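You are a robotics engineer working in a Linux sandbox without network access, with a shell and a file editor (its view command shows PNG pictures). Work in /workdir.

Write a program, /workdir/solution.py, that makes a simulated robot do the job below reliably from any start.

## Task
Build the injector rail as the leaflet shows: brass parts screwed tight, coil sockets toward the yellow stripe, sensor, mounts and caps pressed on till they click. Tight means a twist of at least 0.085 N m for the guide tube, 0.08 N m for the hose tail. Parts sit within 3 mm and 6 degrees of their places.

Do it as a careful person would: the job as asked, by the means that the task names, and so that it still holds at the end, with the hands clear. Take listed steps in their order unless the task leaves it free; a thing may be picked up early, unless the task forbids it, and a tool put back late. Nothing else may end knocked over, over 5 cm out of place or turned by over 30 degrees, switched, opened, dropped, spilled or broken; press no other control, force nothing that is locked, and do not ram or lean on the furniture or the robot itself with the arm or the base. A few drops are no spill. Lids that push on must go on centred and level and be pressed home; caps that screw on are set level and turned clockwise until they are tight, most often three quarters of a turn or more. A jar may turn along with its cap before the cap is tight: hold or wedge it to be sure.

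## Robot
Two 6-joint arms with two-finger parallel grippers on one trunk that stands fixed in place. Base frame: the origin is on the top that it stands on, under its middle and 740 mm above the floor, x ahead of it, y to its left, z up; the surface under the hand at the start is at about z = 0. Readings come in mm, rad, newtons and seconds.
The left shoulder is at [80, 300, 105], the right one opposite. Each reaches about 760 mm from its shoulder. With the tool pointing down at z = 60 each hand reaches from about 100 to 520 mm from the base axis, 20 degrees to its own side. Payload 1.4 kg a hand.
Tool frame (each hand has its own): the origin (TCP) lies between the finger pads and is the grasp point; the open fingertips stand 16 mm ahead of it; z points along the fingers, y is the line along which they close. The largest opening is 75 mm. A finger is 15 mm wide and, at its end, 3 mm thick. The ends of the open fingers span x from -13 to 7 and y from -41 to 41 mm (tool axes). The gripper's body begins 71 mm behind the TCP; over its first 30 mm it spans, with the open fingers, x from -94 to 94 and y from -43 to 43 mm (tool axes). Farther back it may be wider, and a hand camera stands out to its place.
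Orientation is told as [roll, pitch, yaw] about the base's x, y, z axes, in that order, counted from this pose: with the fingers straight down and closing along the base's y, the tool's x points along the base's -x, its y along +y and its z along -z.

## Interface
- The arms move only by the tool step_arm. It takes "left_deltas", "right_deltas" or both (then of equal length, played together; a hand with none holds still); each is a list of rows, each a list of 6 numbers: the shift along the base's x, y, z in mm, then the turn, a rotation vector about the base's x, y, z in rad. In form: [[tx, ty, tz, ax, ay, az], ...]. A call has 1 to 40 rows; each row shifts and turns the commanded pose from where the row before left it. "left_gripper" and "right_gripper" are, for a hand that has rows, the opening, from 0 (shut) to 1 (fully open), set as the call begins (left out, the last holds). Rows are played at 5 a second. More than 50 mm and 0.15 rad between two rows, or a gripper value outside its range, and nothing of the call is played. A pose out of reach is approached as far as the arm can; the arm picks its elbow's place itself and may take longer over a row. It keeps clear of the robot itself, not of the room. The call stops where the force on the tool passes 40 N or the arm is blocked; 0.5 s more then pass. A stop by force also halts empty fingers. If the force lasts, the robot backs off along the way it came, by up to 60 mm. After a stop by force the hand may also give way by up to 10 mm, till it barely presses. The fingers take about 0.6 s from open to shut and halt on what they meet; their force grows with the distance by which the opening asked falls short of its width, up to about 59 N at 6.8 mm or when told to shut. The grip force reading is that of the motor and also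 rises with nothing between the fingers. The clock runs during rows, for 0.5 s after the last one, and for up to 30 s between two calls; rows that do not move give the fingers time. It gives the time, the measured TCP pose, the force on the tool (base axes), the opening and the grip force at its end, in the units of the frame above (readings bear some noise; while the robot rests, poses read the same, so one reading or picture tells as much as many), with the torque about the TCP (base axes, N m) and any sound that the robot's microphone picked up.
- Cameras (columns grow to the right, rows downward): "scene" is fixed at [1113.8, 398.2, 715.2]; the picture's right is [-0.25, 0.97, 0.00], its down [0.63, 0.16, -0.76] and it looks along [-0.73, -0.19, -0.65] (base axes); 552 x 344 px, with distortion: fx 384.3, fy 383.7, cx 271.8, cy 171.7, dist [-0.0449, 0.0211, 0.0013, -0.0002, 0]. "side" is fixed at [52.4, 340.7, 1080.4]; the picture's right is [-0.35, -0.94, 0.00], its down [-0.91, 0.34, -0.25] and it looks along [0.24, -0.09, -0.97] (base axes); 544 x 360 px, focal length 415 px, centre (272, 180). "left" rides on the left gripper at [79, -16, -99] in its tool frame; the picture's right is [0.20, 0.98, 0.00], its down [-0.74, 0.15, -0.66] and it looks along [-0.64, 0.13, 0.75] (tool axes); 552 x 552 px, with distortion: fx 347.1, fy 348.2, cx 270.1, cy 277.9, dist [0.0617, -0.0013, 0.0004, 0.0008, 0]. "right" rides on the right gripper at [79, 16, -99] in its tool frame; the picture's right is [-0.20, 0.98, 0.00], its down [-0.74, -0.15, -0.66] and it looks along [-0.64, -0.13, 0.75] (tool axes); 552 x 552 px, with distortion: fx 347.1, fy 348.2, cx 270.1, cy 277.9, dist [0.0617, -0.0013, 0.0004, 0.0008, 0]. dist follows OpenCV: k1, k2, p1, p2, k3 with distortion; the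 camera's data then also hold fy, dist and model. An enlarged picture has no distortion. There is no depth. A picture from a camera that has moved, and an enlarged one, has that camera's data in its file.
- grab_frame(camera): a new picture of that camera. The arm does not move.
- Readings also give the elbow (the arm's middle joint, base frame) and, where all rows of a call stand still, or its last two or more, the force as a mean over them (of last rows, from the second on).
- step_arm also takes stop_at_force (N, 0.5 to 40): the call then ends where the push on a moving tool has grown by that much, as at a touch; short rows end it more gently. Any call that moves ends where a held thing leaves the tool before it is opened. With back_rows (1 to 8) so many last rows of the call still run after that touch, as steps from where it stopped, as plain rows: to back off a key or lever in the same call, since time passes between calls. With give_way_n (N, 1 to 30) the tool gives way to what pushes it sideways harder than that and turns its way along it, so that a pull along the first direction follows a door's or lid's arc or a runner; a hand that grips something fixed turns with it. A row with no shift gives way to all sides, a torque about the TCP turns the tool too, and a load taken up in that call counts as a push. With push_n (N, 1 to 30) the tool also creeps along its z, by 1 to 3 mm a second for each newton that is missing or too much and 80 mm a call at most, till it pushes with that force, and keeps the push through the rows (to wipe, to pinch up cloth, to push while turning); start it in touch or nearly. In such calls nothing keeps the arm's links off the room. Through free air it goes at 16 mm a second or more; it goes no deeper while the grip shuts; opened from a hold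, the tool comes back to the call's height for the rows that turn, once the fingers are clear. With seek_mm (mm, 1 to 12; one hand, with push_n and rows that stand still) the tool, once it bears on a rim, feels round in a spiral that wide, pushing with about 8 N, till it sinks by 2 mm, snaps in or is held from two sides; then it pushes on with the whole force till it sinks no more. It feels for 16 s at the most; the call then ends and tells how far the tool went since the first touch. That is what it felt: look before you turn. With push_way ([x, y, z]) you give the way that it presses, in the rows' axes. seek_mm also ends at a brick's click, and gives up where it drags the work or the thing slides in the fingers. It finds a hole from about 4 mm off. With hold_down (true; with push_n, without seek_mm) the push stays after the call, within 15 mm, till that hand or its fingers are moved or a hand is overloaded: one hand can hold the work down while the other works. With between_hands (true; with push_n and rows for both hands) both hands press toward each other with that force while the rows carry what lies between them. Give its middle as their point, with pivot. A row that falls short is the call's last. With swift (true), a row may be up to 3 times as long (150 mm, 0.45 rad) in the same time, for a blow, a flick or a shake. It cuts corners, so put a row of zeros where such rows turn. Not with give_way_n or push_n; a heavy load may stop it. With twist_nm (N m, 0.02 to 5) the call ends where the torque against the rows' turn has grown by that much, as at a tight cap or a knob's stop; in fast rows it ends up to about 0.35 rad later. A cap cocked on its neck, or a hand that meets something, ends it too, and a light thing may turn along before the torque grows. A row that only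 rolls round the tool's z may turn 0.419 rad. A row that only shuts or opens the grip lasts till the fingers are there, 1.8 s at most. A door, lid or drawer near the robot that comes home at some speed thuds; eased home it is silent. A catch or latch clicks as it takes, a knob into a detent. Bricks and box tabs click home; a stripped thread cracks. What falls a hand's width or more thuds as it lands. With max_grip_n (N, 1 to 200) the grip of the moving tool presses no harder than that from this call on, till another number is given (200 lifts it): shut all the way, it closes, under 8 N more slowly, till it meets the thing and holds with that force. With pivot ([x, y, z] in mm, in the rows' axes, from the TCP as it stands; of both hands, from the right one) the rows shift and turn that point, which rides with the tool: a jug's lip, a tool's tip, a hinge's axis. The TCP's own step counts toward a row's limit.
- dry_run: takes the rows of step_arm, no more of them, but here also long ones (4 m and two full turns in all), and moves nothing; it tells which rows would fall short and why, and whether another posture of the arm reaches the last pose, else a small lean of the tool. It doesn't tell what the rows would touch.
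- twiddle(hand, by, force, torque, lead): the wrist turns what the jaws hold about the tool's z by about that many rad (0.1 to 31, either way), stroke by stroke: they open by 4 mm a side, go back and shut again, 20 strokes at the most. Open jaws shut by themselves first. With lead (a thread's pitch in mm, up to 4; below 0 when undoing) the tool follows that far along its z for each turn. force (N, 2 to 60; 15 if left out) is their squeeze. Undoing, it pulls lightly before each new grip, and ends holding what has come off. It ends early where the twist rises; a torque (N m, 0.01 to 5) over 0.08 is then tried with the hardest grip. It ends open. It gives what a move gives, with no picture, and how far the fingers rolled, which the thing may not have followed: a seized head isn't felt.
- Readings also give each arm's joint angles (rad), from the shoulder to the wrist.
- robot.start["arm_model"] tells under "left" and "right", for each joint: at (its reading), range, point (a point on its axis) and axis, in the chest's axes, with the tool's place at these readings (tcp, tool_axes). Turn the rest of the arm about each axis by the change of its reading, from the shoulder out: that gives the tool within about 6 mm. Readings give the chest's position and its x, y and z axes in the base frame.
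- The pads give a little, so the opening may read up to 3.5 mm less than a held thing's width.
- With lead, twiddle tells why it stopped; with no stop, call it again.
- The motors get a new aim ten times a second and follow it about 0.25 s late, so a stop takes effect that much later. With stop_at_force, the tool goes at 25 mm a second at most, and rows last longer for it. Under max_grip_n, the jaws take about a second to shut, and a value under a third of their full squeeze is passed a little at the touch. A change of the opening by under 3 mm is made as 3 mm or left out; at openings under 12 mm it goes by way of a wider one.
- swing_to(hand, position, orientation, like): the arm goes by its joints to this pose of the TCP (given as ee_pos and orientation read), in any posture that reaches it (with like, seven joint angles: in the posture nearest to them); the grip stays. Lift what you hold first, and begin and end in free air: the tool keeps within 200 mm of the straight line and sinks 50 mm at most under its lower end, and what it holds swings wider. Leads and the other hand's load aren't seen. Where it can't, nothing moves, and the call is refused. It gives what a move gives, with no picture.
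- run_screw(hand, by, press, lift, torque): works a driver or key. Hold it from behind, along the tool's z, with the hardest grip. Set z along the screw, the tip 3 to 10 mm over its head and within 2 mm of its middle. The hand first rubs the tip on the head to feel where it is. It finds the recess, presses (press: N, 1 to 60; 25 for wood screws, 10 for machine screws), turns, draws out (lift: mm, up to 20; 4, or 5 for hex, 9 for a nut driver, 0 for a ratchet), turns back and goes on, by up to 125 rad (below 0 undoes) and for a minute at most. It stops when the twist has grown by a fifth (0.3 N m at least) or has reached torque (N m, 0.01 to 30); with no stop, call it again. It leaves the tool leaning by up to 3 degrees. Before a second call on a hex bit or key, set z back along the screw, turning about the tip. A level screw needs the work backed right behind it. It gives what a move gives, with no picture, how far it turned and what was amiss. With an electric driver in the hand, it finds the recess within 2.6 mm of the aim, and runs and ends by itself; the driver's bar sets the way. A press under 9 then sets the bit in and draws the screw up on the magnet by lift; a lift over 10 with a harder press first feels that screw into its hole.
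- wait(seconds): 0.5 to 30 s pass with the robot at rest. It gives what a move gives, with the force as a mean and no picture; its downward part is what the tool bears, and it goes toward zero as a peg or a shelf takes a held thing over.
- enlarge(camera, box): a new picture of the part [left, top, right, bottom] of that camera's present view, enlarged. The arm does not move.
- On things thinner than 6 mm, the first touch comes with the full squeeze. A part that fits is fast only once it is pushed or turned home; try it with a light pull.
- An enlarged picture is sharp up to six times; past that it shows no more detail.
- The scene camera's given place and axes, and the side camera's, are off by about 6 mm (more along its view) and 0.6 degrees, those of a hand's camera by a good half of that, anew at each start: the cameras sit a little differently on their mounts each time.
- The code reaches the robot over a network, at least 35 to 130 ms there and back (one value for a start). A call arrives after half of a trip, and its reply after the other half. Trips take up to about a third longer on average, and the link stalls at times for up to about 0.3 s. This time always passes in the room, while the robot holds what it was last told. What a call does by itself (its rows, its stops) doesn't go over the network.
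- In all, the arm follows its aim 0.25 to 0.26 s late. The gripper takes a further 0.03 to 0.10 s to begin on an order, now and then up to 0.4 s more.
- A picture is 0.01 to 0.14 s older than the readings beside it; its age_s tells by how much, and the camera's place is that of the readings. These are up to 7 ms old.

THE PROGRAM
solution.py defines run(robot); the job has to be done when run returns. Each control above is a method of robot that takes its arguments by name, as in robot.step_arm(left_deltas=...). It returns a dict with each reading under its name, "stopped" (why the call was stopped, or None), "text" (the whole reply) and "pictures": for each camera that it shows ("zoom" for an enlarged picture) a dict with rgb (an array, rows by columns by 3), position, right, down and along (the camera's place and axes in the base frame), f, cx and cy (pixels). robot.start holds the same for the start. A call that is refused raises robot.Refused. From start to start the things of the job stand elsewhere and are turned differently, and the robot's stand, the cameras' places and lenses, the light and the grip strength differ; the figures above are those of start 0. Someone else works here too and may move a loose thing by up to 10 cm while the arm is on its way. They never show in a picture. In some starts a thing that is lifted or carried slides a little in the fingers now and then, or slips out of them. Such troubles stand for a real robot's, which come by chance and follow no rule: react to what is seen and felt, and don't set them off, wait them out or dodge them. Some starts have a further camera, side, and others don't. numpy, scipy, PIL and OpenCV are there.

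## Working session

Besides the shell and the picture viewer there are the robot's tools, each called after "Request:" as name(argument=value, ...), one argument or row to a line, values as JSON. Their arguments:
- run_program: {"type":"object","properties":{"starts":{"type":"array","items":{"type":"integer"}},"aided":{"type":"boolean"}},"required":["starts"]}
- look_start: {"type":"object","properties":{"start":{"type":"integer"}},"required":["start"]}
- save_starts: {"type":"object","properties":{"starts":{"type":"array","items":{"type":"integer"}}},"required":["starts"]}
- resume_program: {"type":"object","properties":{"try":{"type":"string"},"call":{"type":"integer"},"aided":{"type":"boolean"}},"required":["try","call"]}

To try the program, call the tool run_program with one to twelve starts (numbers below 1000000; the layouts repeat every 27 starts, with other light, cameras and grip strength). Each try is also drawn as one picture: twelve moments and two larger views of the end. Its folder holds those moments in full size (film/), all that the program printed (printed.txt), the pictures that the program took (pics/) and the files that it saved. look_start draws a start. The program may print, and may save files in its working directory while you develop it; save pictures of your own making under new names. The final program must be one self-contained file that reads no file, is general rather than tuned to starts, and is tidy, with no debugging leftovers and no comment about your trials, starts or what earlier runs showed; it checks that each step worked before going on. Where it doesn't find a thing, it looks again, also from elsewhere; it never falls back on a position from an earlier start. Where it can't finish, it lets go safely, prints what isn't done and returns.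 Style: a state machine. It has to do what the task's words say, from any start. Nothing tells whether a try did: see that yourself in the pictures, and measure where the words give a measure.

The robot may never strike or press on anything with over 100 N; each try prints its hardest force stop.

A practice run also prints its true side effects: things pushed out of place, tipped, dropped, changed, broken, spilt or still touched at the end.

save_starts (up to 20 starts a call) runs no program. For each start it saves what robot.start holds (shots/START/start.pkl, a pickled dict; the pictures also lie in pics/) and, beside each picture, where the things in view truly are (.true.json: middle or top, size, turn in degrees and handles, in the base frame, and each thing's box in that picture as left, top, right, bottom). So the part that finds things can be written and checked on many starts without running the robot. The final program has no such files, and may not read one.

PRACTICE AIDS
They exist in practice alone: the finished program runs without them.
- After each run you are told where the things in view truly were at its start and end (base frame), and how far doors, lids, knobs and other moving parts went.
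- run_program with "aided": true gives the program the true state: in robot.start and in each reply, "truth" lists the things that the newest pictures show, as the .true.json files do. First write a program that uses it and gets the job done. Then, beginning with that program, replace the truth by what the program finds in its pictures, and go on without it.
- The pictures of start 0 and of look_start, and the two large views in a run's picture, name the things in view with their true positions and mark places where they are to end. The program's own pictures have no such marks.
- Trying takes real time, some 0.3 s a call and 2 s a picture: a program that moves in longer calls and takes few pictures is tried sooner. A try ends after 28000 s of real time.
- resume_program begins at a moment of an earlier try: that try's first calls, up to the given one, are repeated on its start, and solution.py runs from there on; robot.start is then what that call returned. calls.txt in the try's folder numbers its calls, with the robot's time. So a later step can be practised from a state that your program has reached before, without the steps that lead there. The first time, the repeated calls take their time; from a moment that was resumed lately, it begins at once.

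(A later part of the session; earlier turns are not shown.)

```bash
cd /workdir; ls runs; tail -qn1 runs/00[5-8]*/printed.txt;  cat runs/005*/printed.txt | sed 's/  */ /g' | cut -c1-200
```

```text
003_start2
004_start0
005_start0
005_start1
005_start5
005_start6
11:53:06
11:52:59
11:53:01
11:52:53
[ 0. 0. 60. 0. 0. 0.] moved [ 5.9 -0.2 38.7] vs cum [ 5.9 -0.2 -21.3] [-0.007, -0.014, -0.002] [-3.8, -0.8, -2.8] [0.007, 0.459, 0.0, 1.166, 1.503, 1.564, 0.005] None 1.2 1.6
[ 0. 0. -60. 0. 0. 0.] moved [ -5.7 -1. -62. ] vs cum [ 0.2 -1.2 -23.3] [-0.007, 0.03, -0.006] [4.1, 0.3, 2.3] [0.01, 0.463, 0.0, 1.417, 1.292, 1.564, 0.005] None 2.5 3.3
[ 0. 0. 60. 0. 0. 0.] moved [ 4.7 -0.1 62. ] vs cum [ 4.9 -1.3 -21.3] [-0.007, -0.011, -0.005] [-5.4, -0.1, -5.0] [0.01, 0.457, 0.0, 1.171, 1.503, 1.564, 0.005] None 3.7 5.1
[ 0. 0. -60. 0. 0. 0.] moved [ -6.4 1. -60.4] vs cum [ -1.5 -0.3 -21.7] [-0.007, 0.028, -0.004] [6.3, -0.6, 1.6] [0.009, 0.454, 0.0, 1.424, 1.293, 1.564, 0.005] None 4.9 6.7
[ 0. 0. 80. 0. 0. 0.] moved [ 6.2 -0.2 61.6] vs cum [ 4.7 -0.5 -40.1] [-0.005, -0.016, -0.005] [-0.8, -0.2, -1.3] [0.009, 0.452, 0.0, 1.171, 1.503, 1.566, 0.005] None 6.2 8.4
[0. 0. 5. 0. 0. 0.] moved [-0.1 0. 0. ] vs cum [ 4.6 -0.5 -45.1] [-0.007, -0.016, -0.003] [-1.3, 0.8, -1.5] [0.009, 0.452, 0.0, 1.171, 1.503, 1.564, 0.005] None 7.0 9.7
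[0. 0. 5. 0. 0. 0.] moved [1. 0.9 1.5] vs cum [ 5.6 0.4 -48.6] [-0.007, -0.021, -0.002] [7.6, -0.2, 1.8] [0.005, 0.452, 0.0, 1.166, 1.503, 1.564, 0.003] None 7.9 10.8
[0. 0. 5. 0. 0. 0.] moved [-1.7 -1.4 1.7] vs cum [ 3.9 -1. -51.9] [-0.005, -0.024, -0.005] [2.6, 0.2, 0.1] [0.01, 0.443, 0.0, 1.171, 1.504, 1.566, 0.005] None 8.7 11.6
[0. 0. 5. 0. 0. 0.] moved [0. 0. 0.] vs cum [ 3.9 -1. -56.9] [-0.005, -0.022, -0.005] [2.6, 0.6, 0.6] [0.01, 0.443, 0.0, 1.171, 1.504, 1.566, 0.005] None 9.5 12.3
[0. 0. 5. 0. 0. 0.] moved [-0.7 1. 1.9] vs cum [ 3.2 0. -60. ] [-0.011, -0.03, 0.0] [9.1, -1.1, 3.5] [0.005, 0.435, 0.0, 1.175, 1.503, 1.562, 0.005] None 10.5 13.0
[0. 0. 5. 0. 0. 0.] moved [-1.1 -1.6 1.6] vs cum [ 2.1 -1.6 -63.4] [-0.005, -0.033, -0.005] [8.4, 1.2, 2.7] [0.012, 0.429, 0.0, 1.175, 1.504, 1.566, 0.007] None 11.3 13.7
[0. 0. 5. 0. 0. 0.] moved [-0.1 1. 0.6] vs cum [ 2. -0.6 -67.8] [-0.007, -0.033, -0.002] [2.0, 0.6, 0.2] [0.009, 0.428, 0.0, 1.176, 1.504, 1.566, 0.007] None 12.2 14.6
[ 0. 0. -5. 0. 0. 0.] moved [-4.4 0.1 -3.3] vs cum [ -2.4 -0.5 -66.1] [-0.007, -0.017, -0.002] [2.1, 0.3, 0.7] [0.009, 0.422, 0.0, 1.199, 1.503, 1.566, 0.007] None 13.0 15.3
[ 0. 0. -5. 0. 0. 0.] moved [-3.5 -0.9 -5.2] vs cum [ -5.9 -1.4 -66.3] [-0.005, -0.003, -0.003] [6.1, -0.2, 2.2] [0.01, 0.415, 0.0, 1.23, 1.492, 1.566, 0.007] None 13.8 16.3
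[ 0. 0. -5. 0. 0. 0.] moved [ 0.4 0.7 -4.3] vs cum [ -5.5 -0.7 -65.6] [-0.005, -0.002, -0.002] [2.8, 0.3, 0.5] [0.009, 0.417, 0.0, 1.248, 1.475, 1.566, 0.007] None 14.7 16.9
[ 0. 0. -5. 0. 0. 0.] moved [ 0.1 0.5 -6.2] vs cum [ -5.4 -0.2 -66.8] [-0.005, -0.002, -0.002] [3.2, -0.3, 1.6] [0.007, 0.414, 0.0, 1.278, 1.449, 1.566, 0.007] None 15.5 17.6
[ 0. 0. -5. 0. 0. 0.] moved [ 0.8 0.5 -4.2] vs cum [ -4.6 0.3 -66. ] [-0.005, -0.003, 0.0] [7.6, -0.2, 2.6] [0.007, 0.412, 0.0, 1.295, 1.431, 1.566, 0.007] None 16.4 18.3
[ 0. 0. -5. 0. 0. 0.] moved [-1.1 -0.7 -4.8] vs cum [ -5.7 -0.4 -65.8] [-0.005, -0.002, -0.002] [2.6, 0.0, 0.6] [0.009, 0.408, 0.0, 1.321, 1.41, 1.566, 0.007] None 17.2 19.2
[ 0. 0. -5. 0. 0. 0.] moved [ 1. -0.8 -4.8] vs cum [ -4.7 -1.2 -65.6] [-0.005, -0.003, -0.003] [-0.6, -0.9, 0.1] [0.01, 0.408, 0.0, 1.339, 1.391, 1.566, 0.007] None 18.1 20.3
[ 0. 0. -5. 0. 0. 0.] moved [-0.2 1. -5.4] vs cum [ -4.9 -0.2 -66. ] [-0.005, -0.003, -0.002] [2.9, -0.7, 0.6] [0.007, 0.408, 0.0, 1.361, 1.37, 1.566, 0.007] None 18.9 21.6
[0. 0. 5. 0. 0. 0.] moved [-0.3 -0.1 3. ] vs cum [ -5.2 -0.3 -68. ] [-0.005, -0.003, -0.002] [1.4, -0.6, 0.0] [0.009, 0.407, 0.0, 1.353, 1.381, 1.566, 0.007] None 19.7 22.7
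[0. 0. 5. 0. 0. 0.] moved [ 0.7 -0.2 5.5] vs cum [ -4.5 -0.5 -67.5] [-0.007, -0.007, -0.002] [-1.9, -0.2, -1.3] [0.009, 0.407, 0.0, 1.328, 1.4, 1.566, 0.007] None 20.6 23.8
[0. 0. 5. 0. 0. 0.] moved [-0.4 0.3 5.1] vs cum [ -4.9 -0.2 -67.4] [-0.006, -0.007, -0.002] [-1.9, 0.3, -1.3] [0.007, 0.407, 0.0, 1.309, 1.419, 1.566, 0.007] None 21.4 24.9
[0. 0. 5. 0. 0. 0.] moved [-0.1 -0.7 6.3] vs cum [ -5. -0.9 -66.1] [-0.007, -0.013, -0.003] [-0.8, 1.1, -0.8] [0.01, 0.405, 0.0, 1.285, 1.44, 1.566, 0.007] None 22.2 26.2
[0. 0. 5. 0. 0. 0.] moved [0.8 0.4 7.2] vs cum [ -4.2 -0.5 -63.9] [-0.007, -0.016, -0.001] [-4.0, -0.4, -2.6] [0.009, 0.407, 0.0, 1.253, 1.466, 1.566, 0.007] None 23.1 27.3
[0. 0. 5. 0. 0. 0.] moved [-0.3 0.5 4.2] vs cum [ -4.5 0. -64.7] [-0.007, -0.014, -0.001] [-3.6, -0.1, -1.9] [0.009, 0.412, 0.0, 1.229, 1.487, 1.566, 0.005] None 23.9 28.4
[0. 0. 5. 0. 0. 0.] moved [ 0.7 -0.6 5.8] vs cum [ -3.8 -0.6 -63.9] [-0.007, -0.021, -0.003] [-4.0, 0.1, -2.4] [0.009, 0.412, 0.0, 1.204, 1.504, 1.566, 0.007] None 24.8 29.5
[0. 0. 5. 0. 0. 0.] moved [4.3 0. 4.1] vs cum [ 0.5 -0.6 -64.8] [-0.007, -0.04, -0.002] [-4.1, -0.1, -3.0] [0.009, 0.415, 0.0, 1.18, 1.506, 1.566, 0.007] None 25.6 30.5
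[-5. 0. 0. 0. 0. 0.] moved [-4.5 0.8 -2.1] vs cum [ 1. 0.2 -66.9] [-0.007, -0.027, 0.0] [9.8, -0.2, 3.5] [0.007, 0.408, 0.0, 1.201, 1.504, 1.566, 0.005] None 26.4 31.6
[-5. 0. 0. 0. 0. 0.] moved [-6.6 -0.3 0.6] vs cum [ -0.6 -0.1 -66.3] [-0.007, -0.019, -0.002] [3.6, -0.7, 2.3] [0.009, 0.386, 0.0, 1.23, 1.506, 1.566, 0.007] None 27.3 32.8
[-5. 0. 0. 0. 0. 0.] moved [-6.7 0. 0.8] vs cum [ -2.3 -0.1 -65.5] [-0.007, -0.012, -0.002] [2.5, -1.0, 2.5] [0.009, 0.365, 0.0, 1.258, 1.506, 1.566, 0.007] None 28.1 33.7
[-5. 0. 0. 0. 0. 0.] moved [-7.1 -1. 0.5] vs cum [ -4.4 -1.1 -65. ] [-0.007, -0.005, -0.003] [7.5, 0.2, 3.1] [0.012, 0.34, 0.0, 1.292, 1.504, 1.566, 0.007] None 29.0 34.4
[5. 0. 0. 0. 0. 0.] moved [3.7 0.5 1.4] vs cum [ -5.7 -0.6 -63.6] [-0.007, -0.015, -0.003] [-4.3, 0.4, -2.4] [0.009, 0.349, 0.0, 1.272, 1.506, 1.566, 0.007] None 29.8 35.0
[5. 0. 0. 0. 0. 0.] moved [ 6.5 0.1 -1.3] vs cum [ -4.2 -0.5 -64.9] [-0.007, -0.019, -0.002] [-2.9, 0.2, -2.9] [0.009, 0.372, 0.0, 1.244, 1.506, 1.566, 0.007] None 30.7 35.6
[5. 0. 0. 0. 0. 0.] moved [ 7.1 -0.1 0.1] vs cum [ -2.1 -0.6 -64.8] [-0.007, -0.028, -0.004] [-3.8, 0.8, -2.0] [0.009, 0.394, 0.0, 1.213, 1.506, 1.566, 0.007] None 31.5 36.2
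[5. 0. 0. 0. 0. 0.] moved [ 7.3 0.1 -0.9] vs cum [ 0.2 -0.5 -65.7] [-0.007, -0.038, -0.002] [-3.6, -0.3, -2.4] [0.009, 0.415, 0.0, 1.183, 1.504, 1.566, 0.007] None 32.4 37.1
[-5. 0. 0. 0. 0. 0.] moved [-5.3 -0.1 -2.8] vs cum [ -0.1 -0.6 -68.5] [-0.007, -0.021, -0.002] [3.1, -0.5, 0.6] [0.009, 0.407, 0.0, 1.208, 1.504, 1.566, 0.007] None 33.2 38.2
[-5. 0. 0. 0. 0. 0.] moved [-6.4 0.3 2. ] vs cum [ -1.5 -0.3 -66.5] [-0.007, -0.018, -0.002] [4.5, -0.1, 2.0] [0.009, 0.384, 0.0, 1.236, 1.504, 1.566, 0.007] None 34.0 39.2
[-5. 0. 0. 0. 0. 0.] moved [-7.2 -0.3 -0.1] vs cum [ -3.7 -0.6 -66.6] [-0.007, -0.009, -0.002] [3.5, 0.2, 2.0] [0.009, 0.363, 0.0, 1.265, 1.504, 1.566, 0.007] None 34.9 40.3
[-5. 0. 0. 0. 0. 0.] moved [-5.9 1.2 0.2] vs cum [ -4.6 0.6 -66.4] [-0.005, -0.003, 0.0] [6.5, -2.1, 3.0] [0.007, 0.34, 0.0, 1.297, 1.501, 1.566, 0.005] None 35.7 41.4
[ 0. -5. 0. 0. 0. 0.] moved [-0.9 -5.1 -0.2] vs cum [ -5.5 0.5 -66.6] [-0.007, -0.001, -0.002] [2.7, 0.7, 1.5] [0.019, 0.339, 0.0, 1.299, 1.501, 1.564, 0.019] None 36.5 42.5
[ 0. -5. 0. 0. 0. 0.] moved [ 0.2 -5.4 0.5] vs cum [ -5.3 0.1 -66.1] [-0.007, -0.003, -0.002] [-2.7, 1.2, -1.4] [0.035, 0.34, 0.0, 1.297, 1.503, 1.564, 0.033] None 37.4 43.8
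[ 0. -5. 0. 0. 0. 0.] moved [ 0. -5. -0.1] vs cum [ -5.3 0.1 -66.2] [-0.007, -0.003, -0.002] [-1.5, 0.2, -1.6] [0.049, 0.34, 0.0, 1.297, 1.501, 1.564, 0.047] None 38.2 44.9
[ 0. -5. 0. 0. 0. 0.] moved [-0.3 -4.7 0.3] vs cum [ -5.6 0.4 -65.9] [-0.007, -0.006, -0.002] [0.8, 0.1, -0.1] [0.063, 0.339, 0.0, 1.295, 1.501, 1.564, 0.059] None 39.1 46.0
[0. 5. 0. 0. 0. 0.] moved [0.5 2.2 0.3] vs cum [ -5.1 -2.4 -65.6] [-0.007, -0.007, -0.003] [1.0, -0.8, 0.8] [0.056, 0.34, 0.0, 1.295, 1.501, 1.564, 0.054] None 39.9 47.1
[0. 5. 0. 0. 0. 0.] moved [0.1 5.6 0. ] vs cum [ -5. -1.8 -65.6] [-0.007, -0.005, 0.0] [2.6, -1.0, 1.8] [0.04, 0.339, 0.0, 1.295, 1.501, 1.564, 0.04] None 40.8 48.1
[0. 5. 0. 0. 0. 0.] moved [-0.7 5.7 0. ] vs cum [ -5.7 -1.1 -65.6] [-0.007, -0.003, -0.002] [-4.5, -1.1, -3.4] [0.024, 0.339, 0.0, 1.297, 1.503, 1.564, 0.024] None 41.6 49.2
[0. 5. 0. 0. 0. 0.] moved [0.1 5.1 0.1] vs cum [ -5.6 -1. -65.5] [-0.007, -0.005, 0.0] [0.5, 0.3, 0.0] [0.01, 0.337, 0.0, 1.297, 1.503, 1.564, 0.01] None 42.4 50.1
[ 0. -5. 0. 0. 0. 0.] moved [ 0.1 -3.1 0.1] vs cum [ -5.5 0.9 -65.4] [-0.007, -0.005, 0.0] [2.9, 1.1, 0.5] [0.019, 0.337, 0.0, 1.297, 1.503, 1.564, 0.019] None 43.3 50.8
[ 0. -5. 0. 0. 0. 0.] moved [ 0.3 -5.4 0. ] vs cum [ -5.2 0.5 -65.4] [-0.007, -0.007, -0.002] [4.0, 0.9, 2.9] [0.035, 0.337, 0.0, 1.297, 1.501, 1.564, 0.033] None 44.1 51.7
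[ 0. -5. 0. 0. 0. 0.] moved [-0.5 -4.9 0.1] vs cum [ -5.7 0.6 -65.3] [-0.007, -0.005, -0.002] [2.0, 0.6, 0.4] [0.049, 0.337, 0.0, 1.297, 1.503, 1.564, 0.045] None 45.0 52.8
[ 0. -5. 0. 0. 0. 0.] moved [-0.3 -5.2 -0.1] vs cum [ -6. 0.4 -65.4] [-0.007, -0.003, -0.002] [-5.6, 1.8, -2.8] [0.063, 0.339, 0.0, 1.297, 1.503, 1.564, 0.061] None 45.8 53.9
[-60. 0. 0. 0. 0. 0.] moved [-60.6 -1.3 0.8] vs cum [ -6.6 -0.9 -64.6] [-0.007, -0.003, -0.002] [5.6, 0.1, 3.8] [0.079, 0.096, 0.0, 1.59, 1.452, 1.564, 0.077] None 47.0 55.5
[60. 0. 0. 0. 0. 0.] moved [61. -0.3 -1.7] vs cum [ -5.6 -1.2 -66.3] [-0.009, -0.017, -0.002] [-4.8, -0.2, -3.7] [0.066, 0.325, 0.0, 1.314, 1.484, 1.564, 0.065] None 48.3 56.8
[ 0. 60. 0. 0. 0. 0.] moved [ 0.9 59.8 2.5] vs cum [ -4.7 -1.4 -63.8] [-0.004, -0.014, -0.002] [-5.1, -2.4, -4.3] [-0.099, 0.339, 0.0, 1.286, 1.503, 1.566, -0.101] None 49.5 57.8
[ 0. -60. 0. 0. 0. 0.] moved [ -1.1 -58.2 -2.1] vs cum [ -5.8 0.4 -65.9] [-0.007, -0.005, -0.002] [1.5, 0.1, 0.4] [0.063, 0.339, 0.0, 1.297, 1.501, 1.564, 0.061] None 50.8 58.9
[0. 0. 0. 0. 0.3 0. ] moved [ 2.3 -0.5 1.5] vs cum [ -3.5 -0.1 -64.4] [-0.007, -0.005, -0.002] [-2.4, 0.0, -1.2] [0.063, 0.349, 0.0, 1.278, 1.51, 1.564, 0.061] None 51.6 59.6
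[ 0. 0. 0. 0. -0.3 0. ] moved [-1.7 -0.3 -1.8] vs cum [ -5.2 -0.4 -66.2] [-0.007, -0.277, -0.002] [4.2, 0.2, 2.9] [0.073, 0.077, 0.0, 1.606, 1.182, 1.583, 0.068] None 52.9 60.6
[0. 0. 0. 0.3 0. 0. ] moved [-0.6 -0.2 1.6] vs cum [ -5.8 -0.6 -64.6] [0.299, -0.274, -0.087] [0.7, 1.9, 2.2] [0.234, 0.108, 0.0, 1.59, 1.215, 1.906, 0.148] None 54.2 62.7
[ 0. 0. 0. -0.3 0. 0. ] moved [ 0.6 -0.2 -1.7] vs cum [ -5.2 -0.8 -66.3] [-0.002, -0.281, -0.007] [4.2, -0.8, 2.5] [0.079, 0.073, 0.0, 1.609, 1.178, 1.588, 0.068] None 55.4 63.8
[0. 0. 0. 0. 0. 0.3] moved [ 0. -0.9 0. ] vs cum [ -5.2 -1.7 -66.3] [-0.012, -0.283, 0.293] [-1.2, -0.6, -1.0] [0.079, 0.075, 0.0, 1.607, 1.19, 1.662, 0.358] None 56.7 64.8
[ 0. 0. 0. 0. 0. -0.3] moved [-0.2 1.8 0.5] vs cum [ -5.4 0.1 -65.8] [-0.002, -0.278, 0.004] [-3.6, -1.6, -1.6] [0.075, 0.075, 0.0, 1.607, 1.182, 1.59, 0.077] None 57.9 66.0
[0. 0. 0. 0. 0. 0.] moved [-0.2 -0.9 0.1] vs cum [ -5.6 -0.8 -65.7] [-0.005, -0.277, 0.002] [-0.4, 0.8, -0.3] [0.075, 0.075, 0.0, 1.607, 1.182, 1.587, 0.075] None 58.8 67.3
[0. 0. 0. 0. 0. 0.] moved [0. 0. 0.] vs cum [ -5.6 -0.8 -65.7] [-0.005, -0.277, 0.002] [-0.3, -0.1, 0.4] [0.075, 0.075, 0.0, 1.607, 1.182, 1.587, 0.075] None 59.6 68.6
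[0. 0. 0. 0. 0. 0.] moved [0. 0. 0.] vs cum [ -5.6 -0.8 -65.7] [-0.005, -0.277, 0.002] [0.6, 0.2, 0.0] [0.075, 0.075, 0.0, 1.607, 1.182, 1.587, 0.075] None 60.4 69.3
11:53:06
[ 0. 0. 60. 0. 0. 0.] moved [-1.1 -1. 33.3] vs cum [ -1.1 -1. -26.7] [-0.005, 0.023, 0.0] [6.4, 0.0, 3.1] [0.009, 0.456, 0.0, 1.18, 1.529, 1.566, 0.009] None 1.0 0.9
[ 0. 0. -60. 0. 0. 0.] moved [ -0.2 0.5 -59.4] vs cum [ -1.3 -0.5 -26.1] [-0.005, 0.028, 0.002] [5.9, 0.4, 2.5] [0.009, 0.447, 0.0, 1.429, 1.292, 1.566, 0.009] None 2.2 2.0
[ 0. 0. 60. 0. 0. 0.] moved [ 0. 0.9 57.6] vs cum [ -1.3 0.4 -28.5] [-0.005, 0.023, 0.004] [-4.1, -0.6, -2.2] [0.005, 0.454, 0.0, 1.19, 1.52, 1.566, 0.009] None 3.4 3.1
[ 0. 0. -60. 0. 0. 0.] moved [ 0. 0. -57.7] vs cum [ -1.3 0.4 -26.2] [-0.005, 0.026, 0.003] [4.9, -0.3, 1.7] [0.005, 0.445, 0.0, 1.435, 1.288, 1.566, 0.009] None 4.7 4.2
[ 0. 0. 80. 0. 0. 0.] moved [-0.7 -0.3 61.2] vs cum [ -2. 0.1 -45. ] [-0.005, 0.021, 0.002] [-6.7, 0.2, -3.8] [0.005, 0.452, 0.0, 1.178, 1.532, 1.566, 0.009] None 5.9 5.2
[0. 0. 5. 0. 0. 0.] moved [ 0. -0.3 0.5] vs cum [ -2. -0.2 -49.5] [-0.005, 0.021, 0.002] [-1.2, 1.3, -1.0] [0.007, 0.452, 0.0, 1.178, 1.532, 1.566, 0.009] None 6.7 6.2
[0. 0. 5. 0. 0. 0.] moved [0.1 0. 0.6] vs cum [ -1.9 -0.2 -53.9] [-0.005, 0.014, 0.001] [5.6, 0.0, 2.1] [0.007, 0.445, 0.0, 1.182, 1.527, 1.566, 0.009] None 7.5 6.9
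[0. 0. 5. 0. 0. 0.] moved [-0.5 -0.2 0.1] vs cum [ -2.4 -0.4 -58.8] [-0.005, 0.016, 0.001] [0.1, -0.9, 0.0] [0.007, 0.445, 0.0, 1.182, 1.531, 1.566, 0.009] None 8.3 7.6
[0. 0. 5. 0. 0. 0.] moved [-0.7 0.8 3.7] vs cum [ -3.1 0.4 -60.1] [-0.005, 0.005, 0.004] [5.1, -0.4, 1.1] [0.005, 0.435, 0.0, 1.182, 1.531, 1.566, 0.009] None 9.1 8.3
[0. 0. 5. 0. 0. 0.] moved [ 0.1 -0.5 -0.2] vs cum [ -3. -0.1 -65.3] [-0.005, 0.005, 0.002] [1.8, -0.5, 0.6] [0.007, 0.435, 0.0, 1.182, 1.531, 1.566, 0.009] None 9.9 8.9
[0. 0. 5. 0. 0. 0.] moved [-0.3 -0.9 1.4] vs cum [ -3.3 -1. -68.9] [-0.005, 0.002, 0.0] [9.2, 0.5, 3.5] [0.009, 0.429, 0.0, 1.183, 1.531, 1.566, 0.01] None 10.7 9.6
[0. 0. 5. 0. 0. 0.] moved [-0.9 0.6 0.9] vs cum [ -4.2 -0.4 -73. ] [-0.005, 0.002, 0.002] [-3.0, 0.0, -1.7] [0.007, 0.428, 0.0, 1.182, 1.534, 1.566, 0.009] None 11.6 10.3
[ 0. 0. -5. 0. 0. 0.] moved [-0.1 0.2 -3.9] vs cum [ -4.3 -0.2 -71.9] [-0.005, 0.003, 0.002] [2.6, 0.1, 2.4] [0.007, 0.424, 0.0, 1.203, 1.517, 1.566, 0.009] None 12.4 11.3
[ 0. 0. -5. 0. 0. 0.] moved [ 0.4 0.3 -4.7] vs cum [ -3.9 0.1 -71.6] [-0.005, 0.003, 0.004] [1.4, 0.3, 0.6] [0.005, 0.424, 0.0, 1.222, 1.499, 1.566, 0.009] None 13.2 11.9
[ 0. 0. -5. 0. 0. 0.] moved [-1.3 0.6 -4.8] vs cum [ -5.2 0.7 -71.4] [-0.004, 0.002, 0.004] [9.7, -1.2, 3.4] [0.005, 0.414, 0.0, 1.257, 1.475, 1.567, 0.009] None 14.0 12.6
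[ 0. 0. -5. 0. 0. 0.] moved [-0.3 -0.4 -4.3] vs cum [ -5.5 0.3 -70.7] [-0.005, -0.003, 0.003] [7.8, 0.2, 3.1] [0.005, 0.405, 0.0, 1.285, 1.449, 1.566, 0.009] None 14.8 13.3
[ 0. 0. -5. 0. 0. 0.] moved [ 0.1 -0.3 -5.3] vs cum [ -5.4 0. -71. ] [-0.005, -0.002, 0.003] [2.4, -0.2, 1.9] [0.007, 0.405, 0.0, 1.307, 1.429, 1.566, 0.009] None 15.6 14.0
[ 0. 0. -5. 0. 0. 0.] moved [ 0.2 0.2 -5.8] vs cum [ -5.2 0.2 -71.8] [-0.005, 0.0, 0.003] [3.2, 0.7, 1.1] [0.007, 0.403, 0.0, 1.332, 1.407, 1.566, 0.009] None 16.4 14.6
[ 0. 0. -5. 0. 0. 0.] moved [-1.4 0. -5. ] vs cum [ -6.6 0.2 -71.8] [-0.005, -0.002, 0.003] [-0.8, -1.2, -0.4] [0.005, 0.396, 0.0, 1.361, 1.382, 1.566, 0.009] None 17.2 15.6
[ 0. 0. -5. 0. 0. 0.] moved [ 1.2 0.5 -4.1] vs cum [ -5.4 0.7 -70.9] [-0.005, -0.005, 0.003] [3.4, -1.0, 2.3] [0.005, 0.394, 0.0, 1.379, 1.363, 1.566, 0.009] None 18.1 16.8
[0. 0. 5. 0. 0. 0.] moved [-0.7 -1.1 2.7] vs cum [ -6.1 -0.4 -73.2] [-0.005, -0.002, 0.002] [-0.9, -0.1, -1.4] [0.007, 0.396, 0.0, 1.367, 1.377, 1.566, 0.009] None 18.9 17.9
[0. 0. 5. 0. 0. 0.] moved [ 0.8 -0.2 6.4] vs cum [ -5.3 -0.6 -71.8] [-0.005, -0.005, 0.0] [-5.9, 0.3, -3.9] [0.009, 0.398, 0.0, 1.34, 1.398, 1.566, 0.009] None 19.7 18.9
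< truncated lines 100-186 >
...38.1 44.4
[ 0. -5. 0. 0. 0. 0.] moved [-0.2 -5.4 0. ] vs cum [ -6.7 1.4 -67. ] [-0.009, -0.005, -0.002] [-1.2, 1.5, -0.9] [0.059, 0.326, 0.0, 1.311, 1.499, 1.564, 0.058] None 38.9 45.2
[0. 5. 0. 0. 0. 0.] moved [0.4 3.2 0. ] vs cum [ -6.3 -0.4 -67. ] [-0.009, -0.005, 0.0] [-1.9, -1.1, -0.8] [0.051, 0.326, 0.0, 1.311, 1.499, 1.564, 0.049] None 39.8 45.9
[0. 5. 0. 0. 0. 0.] moved [-0.3 5.7 0.1] vs cum [ -6.6 0.3 -66.9] [-0.007, -0.005, 0.0] [3.9, -0.8, 1.4] [0.035, 0.326, 0.0, 1.312, 1.499, 1.564, 0.035] None 40.6 46.6
[0. 5. 0. 0. 0. 0.] moved [0.2 4.5 0.1] vs cum [ -6.4 -0.2 -66.8] [-0.007, -0.005, 0.002] [0.3, 0.6, 0.5] [0.021, 0.326, 0.0, 1.311, 1.499, 1.564, 0.023] None 41.4 47.6
[0. 5. 0. 0. 0. 0.] moved [0.3 5. 0.1] vs cum [ -6.1 -0.2 -66.7] [-0.007, -0.007, 0.0] [3.7, 0.1, 1.2] [0.007, 0.325, 0.0, 1.311, 1.497, 1.564, 0.009] None 42.3 48.3
[ 0. -5. 0. 0. 0. 0.] moved [ 0. -4.1 -0.1] vs cum [ -6.1 0.7 -66.8] [-0.007, -0.007, 0.0] [1.5, 0.6, 0.8] [0.019, 0.326, 0.0, 1.311, 1.497, 1.564, 0.019] None 43.1 49.0
[ 0. -5. 0. 0. 0. 0.] moved [-0.2 -5.2 -0.8] vs cum [ -6.3 0.5 -67.6] [-0.007, -0.005, 0.0] [-0.2, 1.4, 1.2] [0.033, 0.326, 0.0, 1.316, 1.494, 1.564, 0.033] None 43.9 49.7
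[ 0. -5. 0. 0. 0. 0.] moved [-0.1 -4.4 0.1] vs cum [ -6.4 1.1 -67.5] [-0.007, -0.005, -0.002] [-0.7, 0.8, -1.2] [0.045, 0.325, 0.0, 1.314, 1.496, 1.564, 0.044] None 44.8 50.5
[ 0. -5. 0. 0. 0. 0.] moved [-0.3 -4.3 -0.1] vs cum [ -6.7 1.8 -67.6] [-0.009, -0.005, -0.002] [0.1, 0.6, 0.4] [0.059, 0.325, 0.0, 1.314, 1.496, 1.564, 0.058] None 45.6 51.2
[-60. 0. 0. 0. 0. 0.] moved [-57.9 0.3 1.2] vs cum [ -4.6 2.1 -66.4] [-0.009, -0.007, -0.002] [4.3, 0.0, 2.4] [0.07, 0.093, 0.0, 1.593, 1.447, 1.564, 0.068] None 46.8 52.3
[60. 0. 0. 0. 0. 0.] moved [58.5 -2.7 0.6] vs cum [ -6.1 -0.6 -65.8] [-0.009, -0.014, 0.002] [-7.5, -0.2, -5.4] [0.065, 0.321, 0.0, 1.312, 1.492, 1.564, 0.065] None 48.1 53.5
[ 0. 60. 0. 0. 0. 0.] moved [-0.7 60.3 0.2] vs cum [ -6.8 -0.3 -65.6] [-0.005, -0.016, 0.0] [-7.9, -1.5, -3.9] [-0.105, 0.323, 0.0, 1.307, 1.496, 1.564, -0.103] None 49.3 54.6
[ 0. -60. 0. 0. 0. 0.] moved [ 1. -59.7 0.1] vs cum [ -5.8 0. -65.5] [-0.009, -0.014, -0.002] [-3.1, 0.1, -2.2] [0.063, 0.323, 0.0, 1.307, 1.497, 1.564, 0.061] None 50.5 55.6
[0. 0. 0. 0. 0.3 0. ] moved [-0.8 1.1 -1.4] vs cum [ -6.6 1.1 -66.9] [-0.009, 0.021, 0.002] [-8.7, 0.1, -4.9] [0.059, 0.354, 0.0, 1.279, 1.531, 1.562, 0.059] None 51.4 56.3
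[ 0. 0. 0. 0. -0.3 0. ] moved [ 1.3 -1.3 -0.5] vs cum [ -5.3 -0.2 -67.4] [-0.012, -0.272, -0.002] [6.8, 1.5, 3.5] [0.072, 0.075, 0.0, 1.607, 1.189, 1.578, 0.068] None 52.6 57.4
[0. 0. 0. 0.3 0. 0. ] moved [-1.3 0.8 0. ] vs cum [ -6.6 0.6 -67.4] [0.298, -0.269, -0.087] [-1.2, 0.6, -0.7] [0.23, 0.103, 0.0, 1.6, 1.216, 1.904, 0.147] None 53.8 59.3
[ 0. 0. 0. -0.3 0. 0. ] moved [ 1.1 -1.2 -1.7] vs cum [ -5.5 -0.6 -69.1] [0.0, -0.269, 0.002] [-1.0, -1.2, -1.5] [0.079, 0.077, 0.0, 1.611, 1.187, 1.592, 0.077] None 55.0 60.9
[0. 0. 0. 0. 0. 0.3] moved [0. 0.9 0.1] vs cum [ -5.5 0.3 -69. ] [-0.01, -0.274, 0.292] [-2.5, -0.8, -2.1] [0.072, 0.073, 0.0, 1.613, 1.196, 1.656, 0.351] None 56.3 62.5
[ 0. 0. 0. 0. 0. -0.3] moved [-1.4 0.4 0.5] vs cum [ -6.9 0.7 -68.5] [-0.002, -0.269, 0.002] [0.3, -1.0, -0.6] [0.073, 0.072, 0.0, 1.613, 1.189, 1.588, 0.073] None 57.5 63.5
[0. 0. 0. 0. 0. 0.] moved [0.1 0.2 0. ] vs cum [ -6.8 0.9 -68.5] [-0.002, -0.269, 0.002] [-1.0, 0.2, -0.2] [0.073, 0.072, 0.0, 1.613, 1.189, 1.59, 0.073] None 58.3 64.3
[0. 0. 0. 0. 0. 0.] moved [0. 0. 0.] vs cum [ -6.8 0.9 -68.5] [-0.002, -0.269, 0.002] [-0.8, -1.0, -0.8] [0.073, 0.072, 0.0, 1.613, 1.189, 1.59, 0.073] None 59.1 65.2
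[0. 0. 0. 0. 0. 0.] moved [0. 0. 0.] vs cum [ -6.8 0.9 -68.5] [-0.002, -0.269, 0.002] [0.7, -0.3, -0.6] [0.073, 0.072, 0.0, 1.613, 1.189, 1.59, 0.073] None 60.0 65.8
11:53:01
[ 0. 0. 60. 0. 0. 0.] moved [-2.1 -0.7 38.5] vs cum [ -2.1 -0.7 -21.5] [-0.004, 0.014, 0.0] [-2.8, 0.5, -0.9] [0.007, 0.45, 0.0, 1.175, 1.531, 1.567, 0.007] None 1.2 0.9
[ 0. 0. -60. 0. 0. 0.] moved [ 0. 1.5 -63.1] vs cum [ -2.1 0.8 -24.6] [-0.003, 0.032, 0.002] [5.5, 0.3, 2.6] [0.003, 0.452, 0.0, 1.429, 1.292, 1.567, 0.005] None 2.3 1.8
[ 0. 0. 60. 0. 0. 0.] moved [ 1.8 0.1 64.1] vs cum [ -0.3 0.9 -20.5] [-0.004, 0.005, 0.002] [5.1, -0.1, 2.7] [0.003, 0.45, 0.0, 1.173, 1.525, 1.567, 0.005] None 3.5 2.7
[ 0. 0. -60. 0. 0. 0.] moved [ -1.5 -0.8 -61.9] vs cum [ -1.8 0.1 -22.4] [-0.003, 0.023, 0.0] [8.9, -0.4, 2.1] [0.005, 0.443, 0.0, 1.431, 1.288, 1.567, 0.007] None 4.8 3.7
[ 0. 0. 80. 0. 0. 0.] moved [ 2.1 0.3 62.8] vs cum [ 0.3 0.4 -39.6] [-0.003, 0.005, 0.0] [6.2, -0.2, 3.4] [0.005, 0.454, 0.0, 1.162, 1.531, 1.567, 0.005] None 6.0 4.7
[0. 0. 5. 0. 0. 0.] moved [-1.1 -0.6 -1.2] vs cum [ -0.8 -0.2 -45.8] [-0.004, 0.012, 0.0] [2.8, 0.4, 0.6] [0.007, 0.454, 0.0, 1.168, 1.532, 1.567, 0.007] None 6.8 5.5
[0. 0. 5. 0. 0. 0.] moved [0. 0. 0.] vs cum [ -0.8 -0.2 -50.8] [-0.004, 0.012, 0.0] [1.8, -0.7, 0.5] [0.007, 0.454, 0.0, 1.168, 1.532, 1.567, 0.007] None 7.5 6.0
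[0. 0. 5. 0. 0. 0.] moved [-0.8 -0.1 0.2] vs cum [ -1.6 -0.3 -55.6] [-0.003, 0.016, 0.0] [0.4, 0.2, -1.4] [0.007, 0.454, 0.0, 1.168, 1.536, 1.567, 0.007] None 8.3 6.6
[0. 0. 5. 0. 0. 0.] moved [-1. -0.5 3.7] vs cum [ -2.6 -0.8 -56.9] [-0.003, 0.0, -0.002] [2.3, -0.2, 0.6] [0.009, 0.436, 0.0, 1.175, 1.531, 1.567, 0.007] None 9.0 7.2
[0. 0. 5. 0. 0. 0.] moved [-0.9 0.1 1.9] vs cum [ -3.5 -0.7 -60. ] [-0.005, -0.003, -0.002] [4.5, -0.5, 2.7] [0.007, 0.431, 0.0, 1.176, 1.531, 1.566, 0.007] None 9.8 7.7
[0. 0. 5. 0. 0. 0.] moved [-0.2 0. -0.1] vs cum [ -3.7 -0.7 -65.1] [-0.005, -0.003, -0.002] [1.4, -0.2, 1.1] [0.007, 0.431, 0.0, 1.176, 1.532, 1.566, 0.007] None 10.5 8.3
[0. 0. 5. 0. 0. 0.] moved [-0.9 -0.1 3.2] vs cum [ -4.6 -0.8 -66.9] [-0.002, -0.011, -0.002] [-1.2, 0.6, -2.7] [0.01, 0.421, 0.0, 1.175, 1.534, 1.569, 0.009] None 11.3 8.9
[ 0. 0. -5. 0. 0. 0.] moved [-0.4 0.6 -1.4] vs cum [ -5. -0.2 -63.3] [-0.002, -0.009, 0.0] [-1.8, 1.1, -0.6] [0.007, 0.421, 0.0, 1.182, 1.531, 1.569, 0.007] None 12.0 10.1
[ 0. 0. -5. 0. 0. 0.] moved [-0.7 -0.1 -5.6] vs cum [ -5.7 -0.3 -63.9] [-0.002, -0.004, 0.0] [3.5, 0.3, 2.0] [0.009, 0.417, 0.0, 1.211, 1.51, 1.569, 0.007] None 12.8 11.1
[ 0. 0. -5. 0. 0. 0.] moved [-0.3 0.1 -5.1] vs cum [ -6. -0.2 -64. ] [-0.002, -0.002, 0.0] [2.0, -0.2, 0.7] [0.007, 0.414, 0.0, 1.236, 1.489, 1.569, 0.007] None 13.6 12.1
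[ 0. 0. -5. 0. 0. 0.] moved [ 0.3 -0.6 -5.2] vs cum [ -5.7 -0.8 -64.2] [-0.002, -0.004, -0.002] [3.4, 0.4, 1.3] [0.009, 0.41, 0.0, 1.262, 1.466, 1.569, 0.009] None 14.3 13.1
[ 0. 0. -5. 0. 0. 0.] moved [ 0.4 0.2 -5.5] vs cum [ -5.3 -0.6 -64.7] [-0.002, -0.004, 0.0] [5.0, 0.5, 1.4] [0.009, 0.408, 0.0, 1.286, 1.443, 1.569, 0.007] None 15.1 14.1
[ 0. 0. -5. 0. 0. 0.] moved [-0.1 1.2 -5. ] vs cum [ -5.4 0.6 -64.7] [-0.002, -0.005, 0.002] [0.9, -0.9, 1.9] [0.005, 0.405, 0.0, 1.312, 1.421, 1.569, 0.007] None 15.8 15.0
[ 0. 0. -5. 0. 0. 0.] moved [ 0.3 -1.5 -4.1] vs cum [ -5.1 -0.9 -63.8] [-0.002, -0.004, -0.002] [3.1, -0.1, 1.3] [0.009, 0.403, 0.0, 1.33, 1.405, 1.569, 0.009] None 16.6 15.9
[ 0. 0. -5. 0. 0. 0.] moved [-0.8 0.4 -5. ] vs cum [ -5.9 -0.5 -63.8] [-0.002, -0.002, 0.0] [3.5, -0.1, 1.2] [0.009, 0.401, 0.0, 1.351, 1.386, 1.569, 0.007] None 17.4 17.1
[0. 0. 5. 0. 0. 0.] moved [-0.8 -0.3 3.4] vs cum [ -6.7 -0.8 -65.4] [-0.002, -0.004, -0.002] [-4.2, -0.2, -3.4] [0.009, 0.398, 0.0, 1.344, 1.396, 1.569, 0.009] None 18.1 18.1
[0. 0. 5. 0. 0. 0.] moved [1.9 0. 6.9] vs cum [ -4.8 -0.8 -63.5] [-0.002, -0.014, -0.002] [-1.6, 1.1, -1.5] [0.009, 0.398, 0.0, 1.314, 1.415, 1.569, 0.009] None 18.9 19.0
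[0. 0. 5. 0. 0. 0.] moved [-0.5 0. 5.3] vs cum [ -5.3 -0.8 -63.2] [-0.002, -0.014, -0.002] [-3.3, 1.0, -2.5] [0.009, 0.398, 0.0, 1.293, 1.436, 1.569, 0.007] None 19.6 19.9
[0. 0. 5. 0. 0. 0.] moved [-0.6 0. 4.9] vs cum [ -5.9 -0.8 -63.3] [-0.002, -0.014, -0.002] [-4.3, -0.1, -2.5] [0.009, 0.398, 0.0, 1.274, 1.456, 1.569, 0.007] None 20.4 20.9
[0. 0. 5. 0. 0. 0.] moved [-0.3 0.9 4.9] vs cum [ -6.2 0.1 -63.4] [-0.002, -0.016, 0.0] [-2.6, 0.2, -2.0] [0.007, 0.4, 0.0, 1.251, 1.475, 1.569, 0.007] None 21.1 21.8
[0. 0. 5. 0. 0. 0.] moved [ 0. -0.6 7.1] vs cum [ -6.2 -0.5 -61.3] [-0.002, -0.017, 0.0] [-3.4, 0.5, -2.0] [0.009, 0.403, 0.0, 1.22, 1.503, 1.569, 0.007] None 21.9 22.7
[0. 0. 5. 0. 0. 0.] moved [-0.1 0.6 4.5] vs cum [ -6.3 0.1 -61.8] [-0.002, -0.017, 0.0] [-2.8, 0.9, -1.8] [0.007, 0.407, 0.0, 1.194, 1.524, 1.569, 0.007] None 22.6 23.9
[0. 0. 5. 0. 0. 0.] moved [0.1 0. 0.9] vs cum [ -6.2 0.1 -65.9] [-0.002, -0.015, 0.0] [-3.1, 0.1, -1.0] [0.007, 0.408, 0.0, 1.189, 1.527, 1.569, 0.007] None 23.4 24.8
[-5. 0. 0. 0. 0. 0.] moved [-5. 0.4 -1.3] vs cum [ -6.2 0.5 -67.2] [-0.004, -0.007, 0.004] [9.9, 0.4, 4.1] [0.005, 0.394, 0.0, 1.215, 1.524, 1.567, 0.009] None 24.3 26.0
[-5. 0. 0. 0. 0. 0.] moved [-4.8 -0.7 0.3] vs cum [ -6. -0.2 -66.9] [-0.002, -0.007, 0.0] [3.5, 0.7, 1.7] [0.007, 0.374, 0.0, 1.244, 1.518, 1.569, 0.007] None 25.1 27.0
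[-5. 0. 0. 0. 0. 0.] moved [-5.1 -0.4 1. ] vs cum [ -6.1 -0.6 -65.9] [-0.002, -0.007, -0.002] [3.3, 0.1, 1.3] [0.009, 0.353, 0.0, 1.269, 1.515, 1.569, 0.007] None 25.9 27.9
[-5. 0. 0. 0. 0. 0.] moved [-5.3 0. -1.3] vs cum [ -6.4 -0.6 -67.2] [-0.002, -0.007, -0.002] [3.7, 0.8, 1.8] [0.009, 0.33, 0.0, 1.306, 1.501, 1.569, 0.007] None 26.6 28.9
[5. 0. 0. 0. 0. 0.] moved [4.9 0.1 2.2] vs cum [ -6.5 -0.5 -65. ] [-0.002, -0.017, -0.002] [-5.0, 0.5, -2.6] [0.009, 0.34, 0.0, 1.281, 1.503, 1.569, 0.007] None 27.4 29.8
[5. 0. 0. 0. 0. 0.] moved [ 5.8 -0.7 -0.3] vs cum [ -5.7 -1.2 -65.3] [-0.002, -0.017, -0.002] [-7.9, 1.2, -5.3] [0.01, 0.365, 0.0, 1.246, 1.513, 1.569, 0.009] None 28.1 30.7
[5. 0. 0. 0. 0. 0.] moved [4.9 0.9 0.8] vs cum [ -5.8 -0.3 -64.5] [-0.002, -0.019, 0.0] [-3.2, 0.3, -1.2] [0.009, 0.386, 0.0, 1.215, 1.522, 1.569, 0.007] None 28.9 31.3
[5. 0. 0. 0. 0. 0.] moved [ 4.5 0.5 -0.5] vs cum [ -6.3 0.2 -65. ] [-0.002, -0.017, 0.0] [-7.9, 0.1, -4.8] [0.007, 0.407, 0.0, 1.185, 1.531, 1.569, 0.007] None 29.6 31.9
[-5. 0. 0. 0. 0. 0.] moved [-3.1 -1.2 -2.5] vs cum [ -4.4 -1. -67.5] [-0.002, -0.009, -0.002] [8.7, 0.0, 4.3] [0.01, 0.401, 0.0, 1.206, 1.525, 1.569, 0.009] None 30.4 32.4
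[-5. 0. 0. 0. 0. 0.] moved [-6.1 -0.1 0.8] vs cum [ -5.5 -1.1 -66.7] [-0.002, -0.005, -0.002] [8.6, 0.0, 3.3] [0.01, 0.377, 0.0, 1.237, 1.52, 1.569, 0.009] None 31.1 33.0
[-5. 0. 0. 0. 0. 0.] moved [-5. 0.5 -0.1] vs cum [ -5.5 -0.6 -66.8] [-0.002, -0.007, 0.0] [3.4, 0.2, 1.1] [0.009, 0.353, 0.0, 1.272, 1.51, 1.569, 0.007] None 31.9 33.6
[-5. 0. 0. 0. 0. 0.] moved [-5. 0.2 0.1] vs cum [ -5.5 -0.4 -66.7] [-0.002, -0.007, 0.0] [3.4, -0.1, 1.0] [0.009, 0.332, 0.0, 1.3, 1.503, 1.569, 0.007] None 32.6 34.1
[ 0. -5. 0. 0. 0. 0.] moved [-0.1 -3.8 -0.9] vs cum [ -5.6 0.8 -67.6] [-0.002, -0.005, 0.0] [0.9, 0.3, 0.3] [0.019, 0.332, 0.0, 1.304, 1.499, 1.569, 0.019] None 33.4 34.9
[ 0. -5. 0. 0. 0. 0.] moved [-0.8 -5.4 0. ] vs cum [ -6.4 0.4 -67.6] [-0.004, -0.005, -0.002] [2.6, -0.5, 1.5] [0.035, 0.33, 0.0, 1.306, 1.499, 1.567, 0.033] None 34.2 35.5
[ 0. -5. 0. 0. 0. 0.] moved [-0.2 -5.3 0. ] vs cum [ -6.6 0.1 -67.6] [-0.004, -0.005, -0.002] [2.3, 0.7, 0.9] [0.049, 0.33, 0.0, 1.307, 1.499, 1.567, 0.047] None 34.9 36.1
[ 0. -5. 0. 0. 0. 0.] moved [-0.5 -3.5 -0.1] vs cum [ -7.1 1.6 -67.7] [-0.004, -0.005, -0.002] [-1.4, 1.6, -2.2] [0.059, 0.33, 0.0, 1.306, 1.501, 1.567, 0.058] None 35.7 37.1
[0. 5. 0. 0. 0. 0.] moved [0.2 2.8 0.3] vs cum [ -6.9 -0.6 -67.4] [-0.004, -0.004, 0.0] [-7.0, -0.5, -3.8] [0.051, 0.33, 0.0, 1.306, 1.501, 1.567, 0.051] None 36.4 38.0
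[0. 5. 0. 0. 0. 0.] moved [ 0.3 5. -0.1] vs cum [ -6.6 -0.6 -67.5] [-0.003, -0.007, 0.002] [3.8, -0.2, 1.7] [0.037, 0.328, 0.0, 1.307, 1.499, 1.567, 0.04] None 37.2 38.9
[0. 5. 0. 0. 0. 0.] moved [-0.3 4.1 0.1] vs cum [ -6.9 -1.5 -67.4] [-0.003, -0.007, 0.002] [5.1, 0.5, 2.5] [0.026, 0.326, 0.0, 1.311, 1.497, 1.567, 0.028] None 37.9 39.9
[0. 5. 0. 0. 0. 0.] moved [ 0. 5.8 -0.3] vs cum [ -6.9 -0.7 -67.7] [-0.002, -0.007, 0.003] [2.9, 0.2, 0.9] [0.009, 0.325, 0.0, 1.312, 1.496, 1.569, 0.012] None 38.7 41.0
[ 0. -5. 0. 0. 0. 0.] moved [-0.4 -3. 0.5] vs cum [ -7.3 1.3 -67.2] [-0.003, -0.009, 0.002] [5.6, 1.6, 3.2] [0.017, 0.323, 0.0, 1.312, 1.496, 1.569, 0.017] None 39.5 42.0
[ 0. -5. 0. 0. 0. 0.] moved [-0.4 -5.5 -0.4] vs cum [ -7.7 0.8 -67.6] [-0.003, -0.007, -0.002] [1.4, 0.9, 0.0] [0.033, 0.323, 0.0, 1.316, 1.496, 1.567, 0.031] None 40.2 43.0
[ 0. -5. 0. 0. 0. 0.] moved [ 0.1 -5. -0.2] vs cum [ -7.6 0.8 -67.8] [-0.003, -0.008, -0.002] [-4.6, 1.2, -2.8] [0.047, 0.323, 0.0, 1.316, 1.494, 1.567, 0.045] None 41.0 43.9
[ 0. -5. 0. 0. 0. 0.] moved [ 0.9 -6. 1.1] vs cum [ -6.7 -0.2 -66.7] [-0.003, -0.014, -0.002] [-2.5, 1.2, -1.4] [0.063, 0.323, 0.0, 1.309, 1.494, 1.567, 0.063] None 41.7 44.7
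[-60. 0. 0. 0. 0. 0.] moved [-59.3 0.4 -0.2] vs cum [ -6. 0.2 -66.9] [-0.003, -0.007, -0.002] [5.7, 0.1, 3.3] [0.075, 0.093, 0.0, 1.593, 1.449, 1.567, 0.075] None 42.9 45.5
[60. 0. 0. 0. 0. 0.] moved [60.9 -1.9 1.7] vs cum [ -5.1 -1.7 -65.2] [-0.005, -0.019, 0.002] [-7.3, -0.3, -3.7] [0.066, 0.326, 0.0, 1.299, 1.497, 1.567, 0.068] None 44.0 46.4
[ 0. 60. 0. 0. 0. 0.] moved [-1.7 62.3 0.1] vs cum [ -6.8 0.6 -65.1] [0.002, -0.016, 0.002] [-6.3, -1.7, -4.5] [-0.106, 0.328, 0.0, 1.297, 1.501, 1.571, -0.105] None 45.2 47.9
[ 0. -60. 0. 0. 0. 0.] moved [ -0.9 -59.3 -1.8] vs cum [ -7.7 1.3 -66.9] [-0.004, -0.007, -0.002] [-6.3, 1.1, -3.7] [0.059, 0.326, 0.0, 1.307, 1.501, 1.567, 0.059] None 46.5 49.0
[0. 0. 0. 0. 0.3 0. ] moved [0.8 0.7 1.3] vs cum [ -6.9 2. -65.6] [-0.004, 0.009, 0.0] [-0.6, -0.3, 0.7] [0.058, 0.346, 0.0, 1.278, 1.525, 1.567, 0.058] None 47.2 49.6
[ 0. 0. 0. 0. -0.3 0. ] moved [ 1. -1.2 -1.2] vs cum [ -5.9 0.8 -66.8] [-0.005, -0.277, 0.003] [-0.9, -0.5, -0.8] [0.068, 0.072, 0.0, 1.606, 1.187, 1.585, 0.07] None 48.4 50.5
[0. 0. 0. 0.3 0. 0. ] moved [-0.2 -2.1 0.1] vs cum [ -6.1 -1.3 -66.7] [0.305, -0.278, -0.087] [-1.7, 0.1, 0.1] [0.236, 0.103, 0.0, 1.597, 1.213, 1.913, 0.152] None 49.5 51.5
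[ 0. 0. 0. -0.3 0. 0. ] moved [-0.7 0.4 -2. ] vs cum [ -6.8 -0.9 -68.7] [0.0, -0.279, 0.0] [3.3, -1.1, 2.7] [0.077, 0.066, 0.0, 1.618, 1.178, 1.592, 0.075] None 50.7 52.7
[0. 0. 0. 0. 0. 0.3] moved [ 0. -0.1 0.7] vs cum [ -6.8 -1. -68. ] [-0.007, -0.281, 0.295] [-1.1, 0.6, -0.9] [0.079, 0.068, 0.0, 1.613, 1.196, 1.667, 0.36] None 51.8 54.2
[ 0. 0. 0. 0. 0. -0.3] moved [ 0.2 0.9 -0.3] vs cum [ -6.6 -0.1 -68.3] [-0.002, -0.279, 0.002] [-4.3, -0.8, -3.1] [0.075, 0.066, 0.0, 1.618, 1.178, 1.592, 0.073] None 53.0 55.7
[0. 0. 0. 0. 0. 0.] moved [-0.1 -0.2 0.1] vs cum [ -6.7 -0.3 -68.2] [0.0, -0.281, 0.0] [-1.0, -0.1, -0.3] [0.075, 0.066, 0.0, 1.618, 1.178, 1.592, 0.073] None 53.7 56.7
[0. 0. 0. 0. 0. 0.] moved [0. 0. 0.] vs cum [ -6.7 -0.3 -68.2] [0.0, -0.281, 0.0] [-0.5, -0.3, -0.9] [0.075, 0.066, 0.0, 1.618, 1.178, 1.592, 0.073] None 54.5 57.6
[0. 0. 0. 0. 0. 0.] moved [0. 0. 0.] vs cum [ -6.7 -0.3 -68.2] [0.0, -0.281, 0.0] [-0.5, -0.2, -0.2] [0.075, 0.066, 0.0, 1.618, 1.178, 1.592, 0.073] None 55.2 58.6
11:52:53
```

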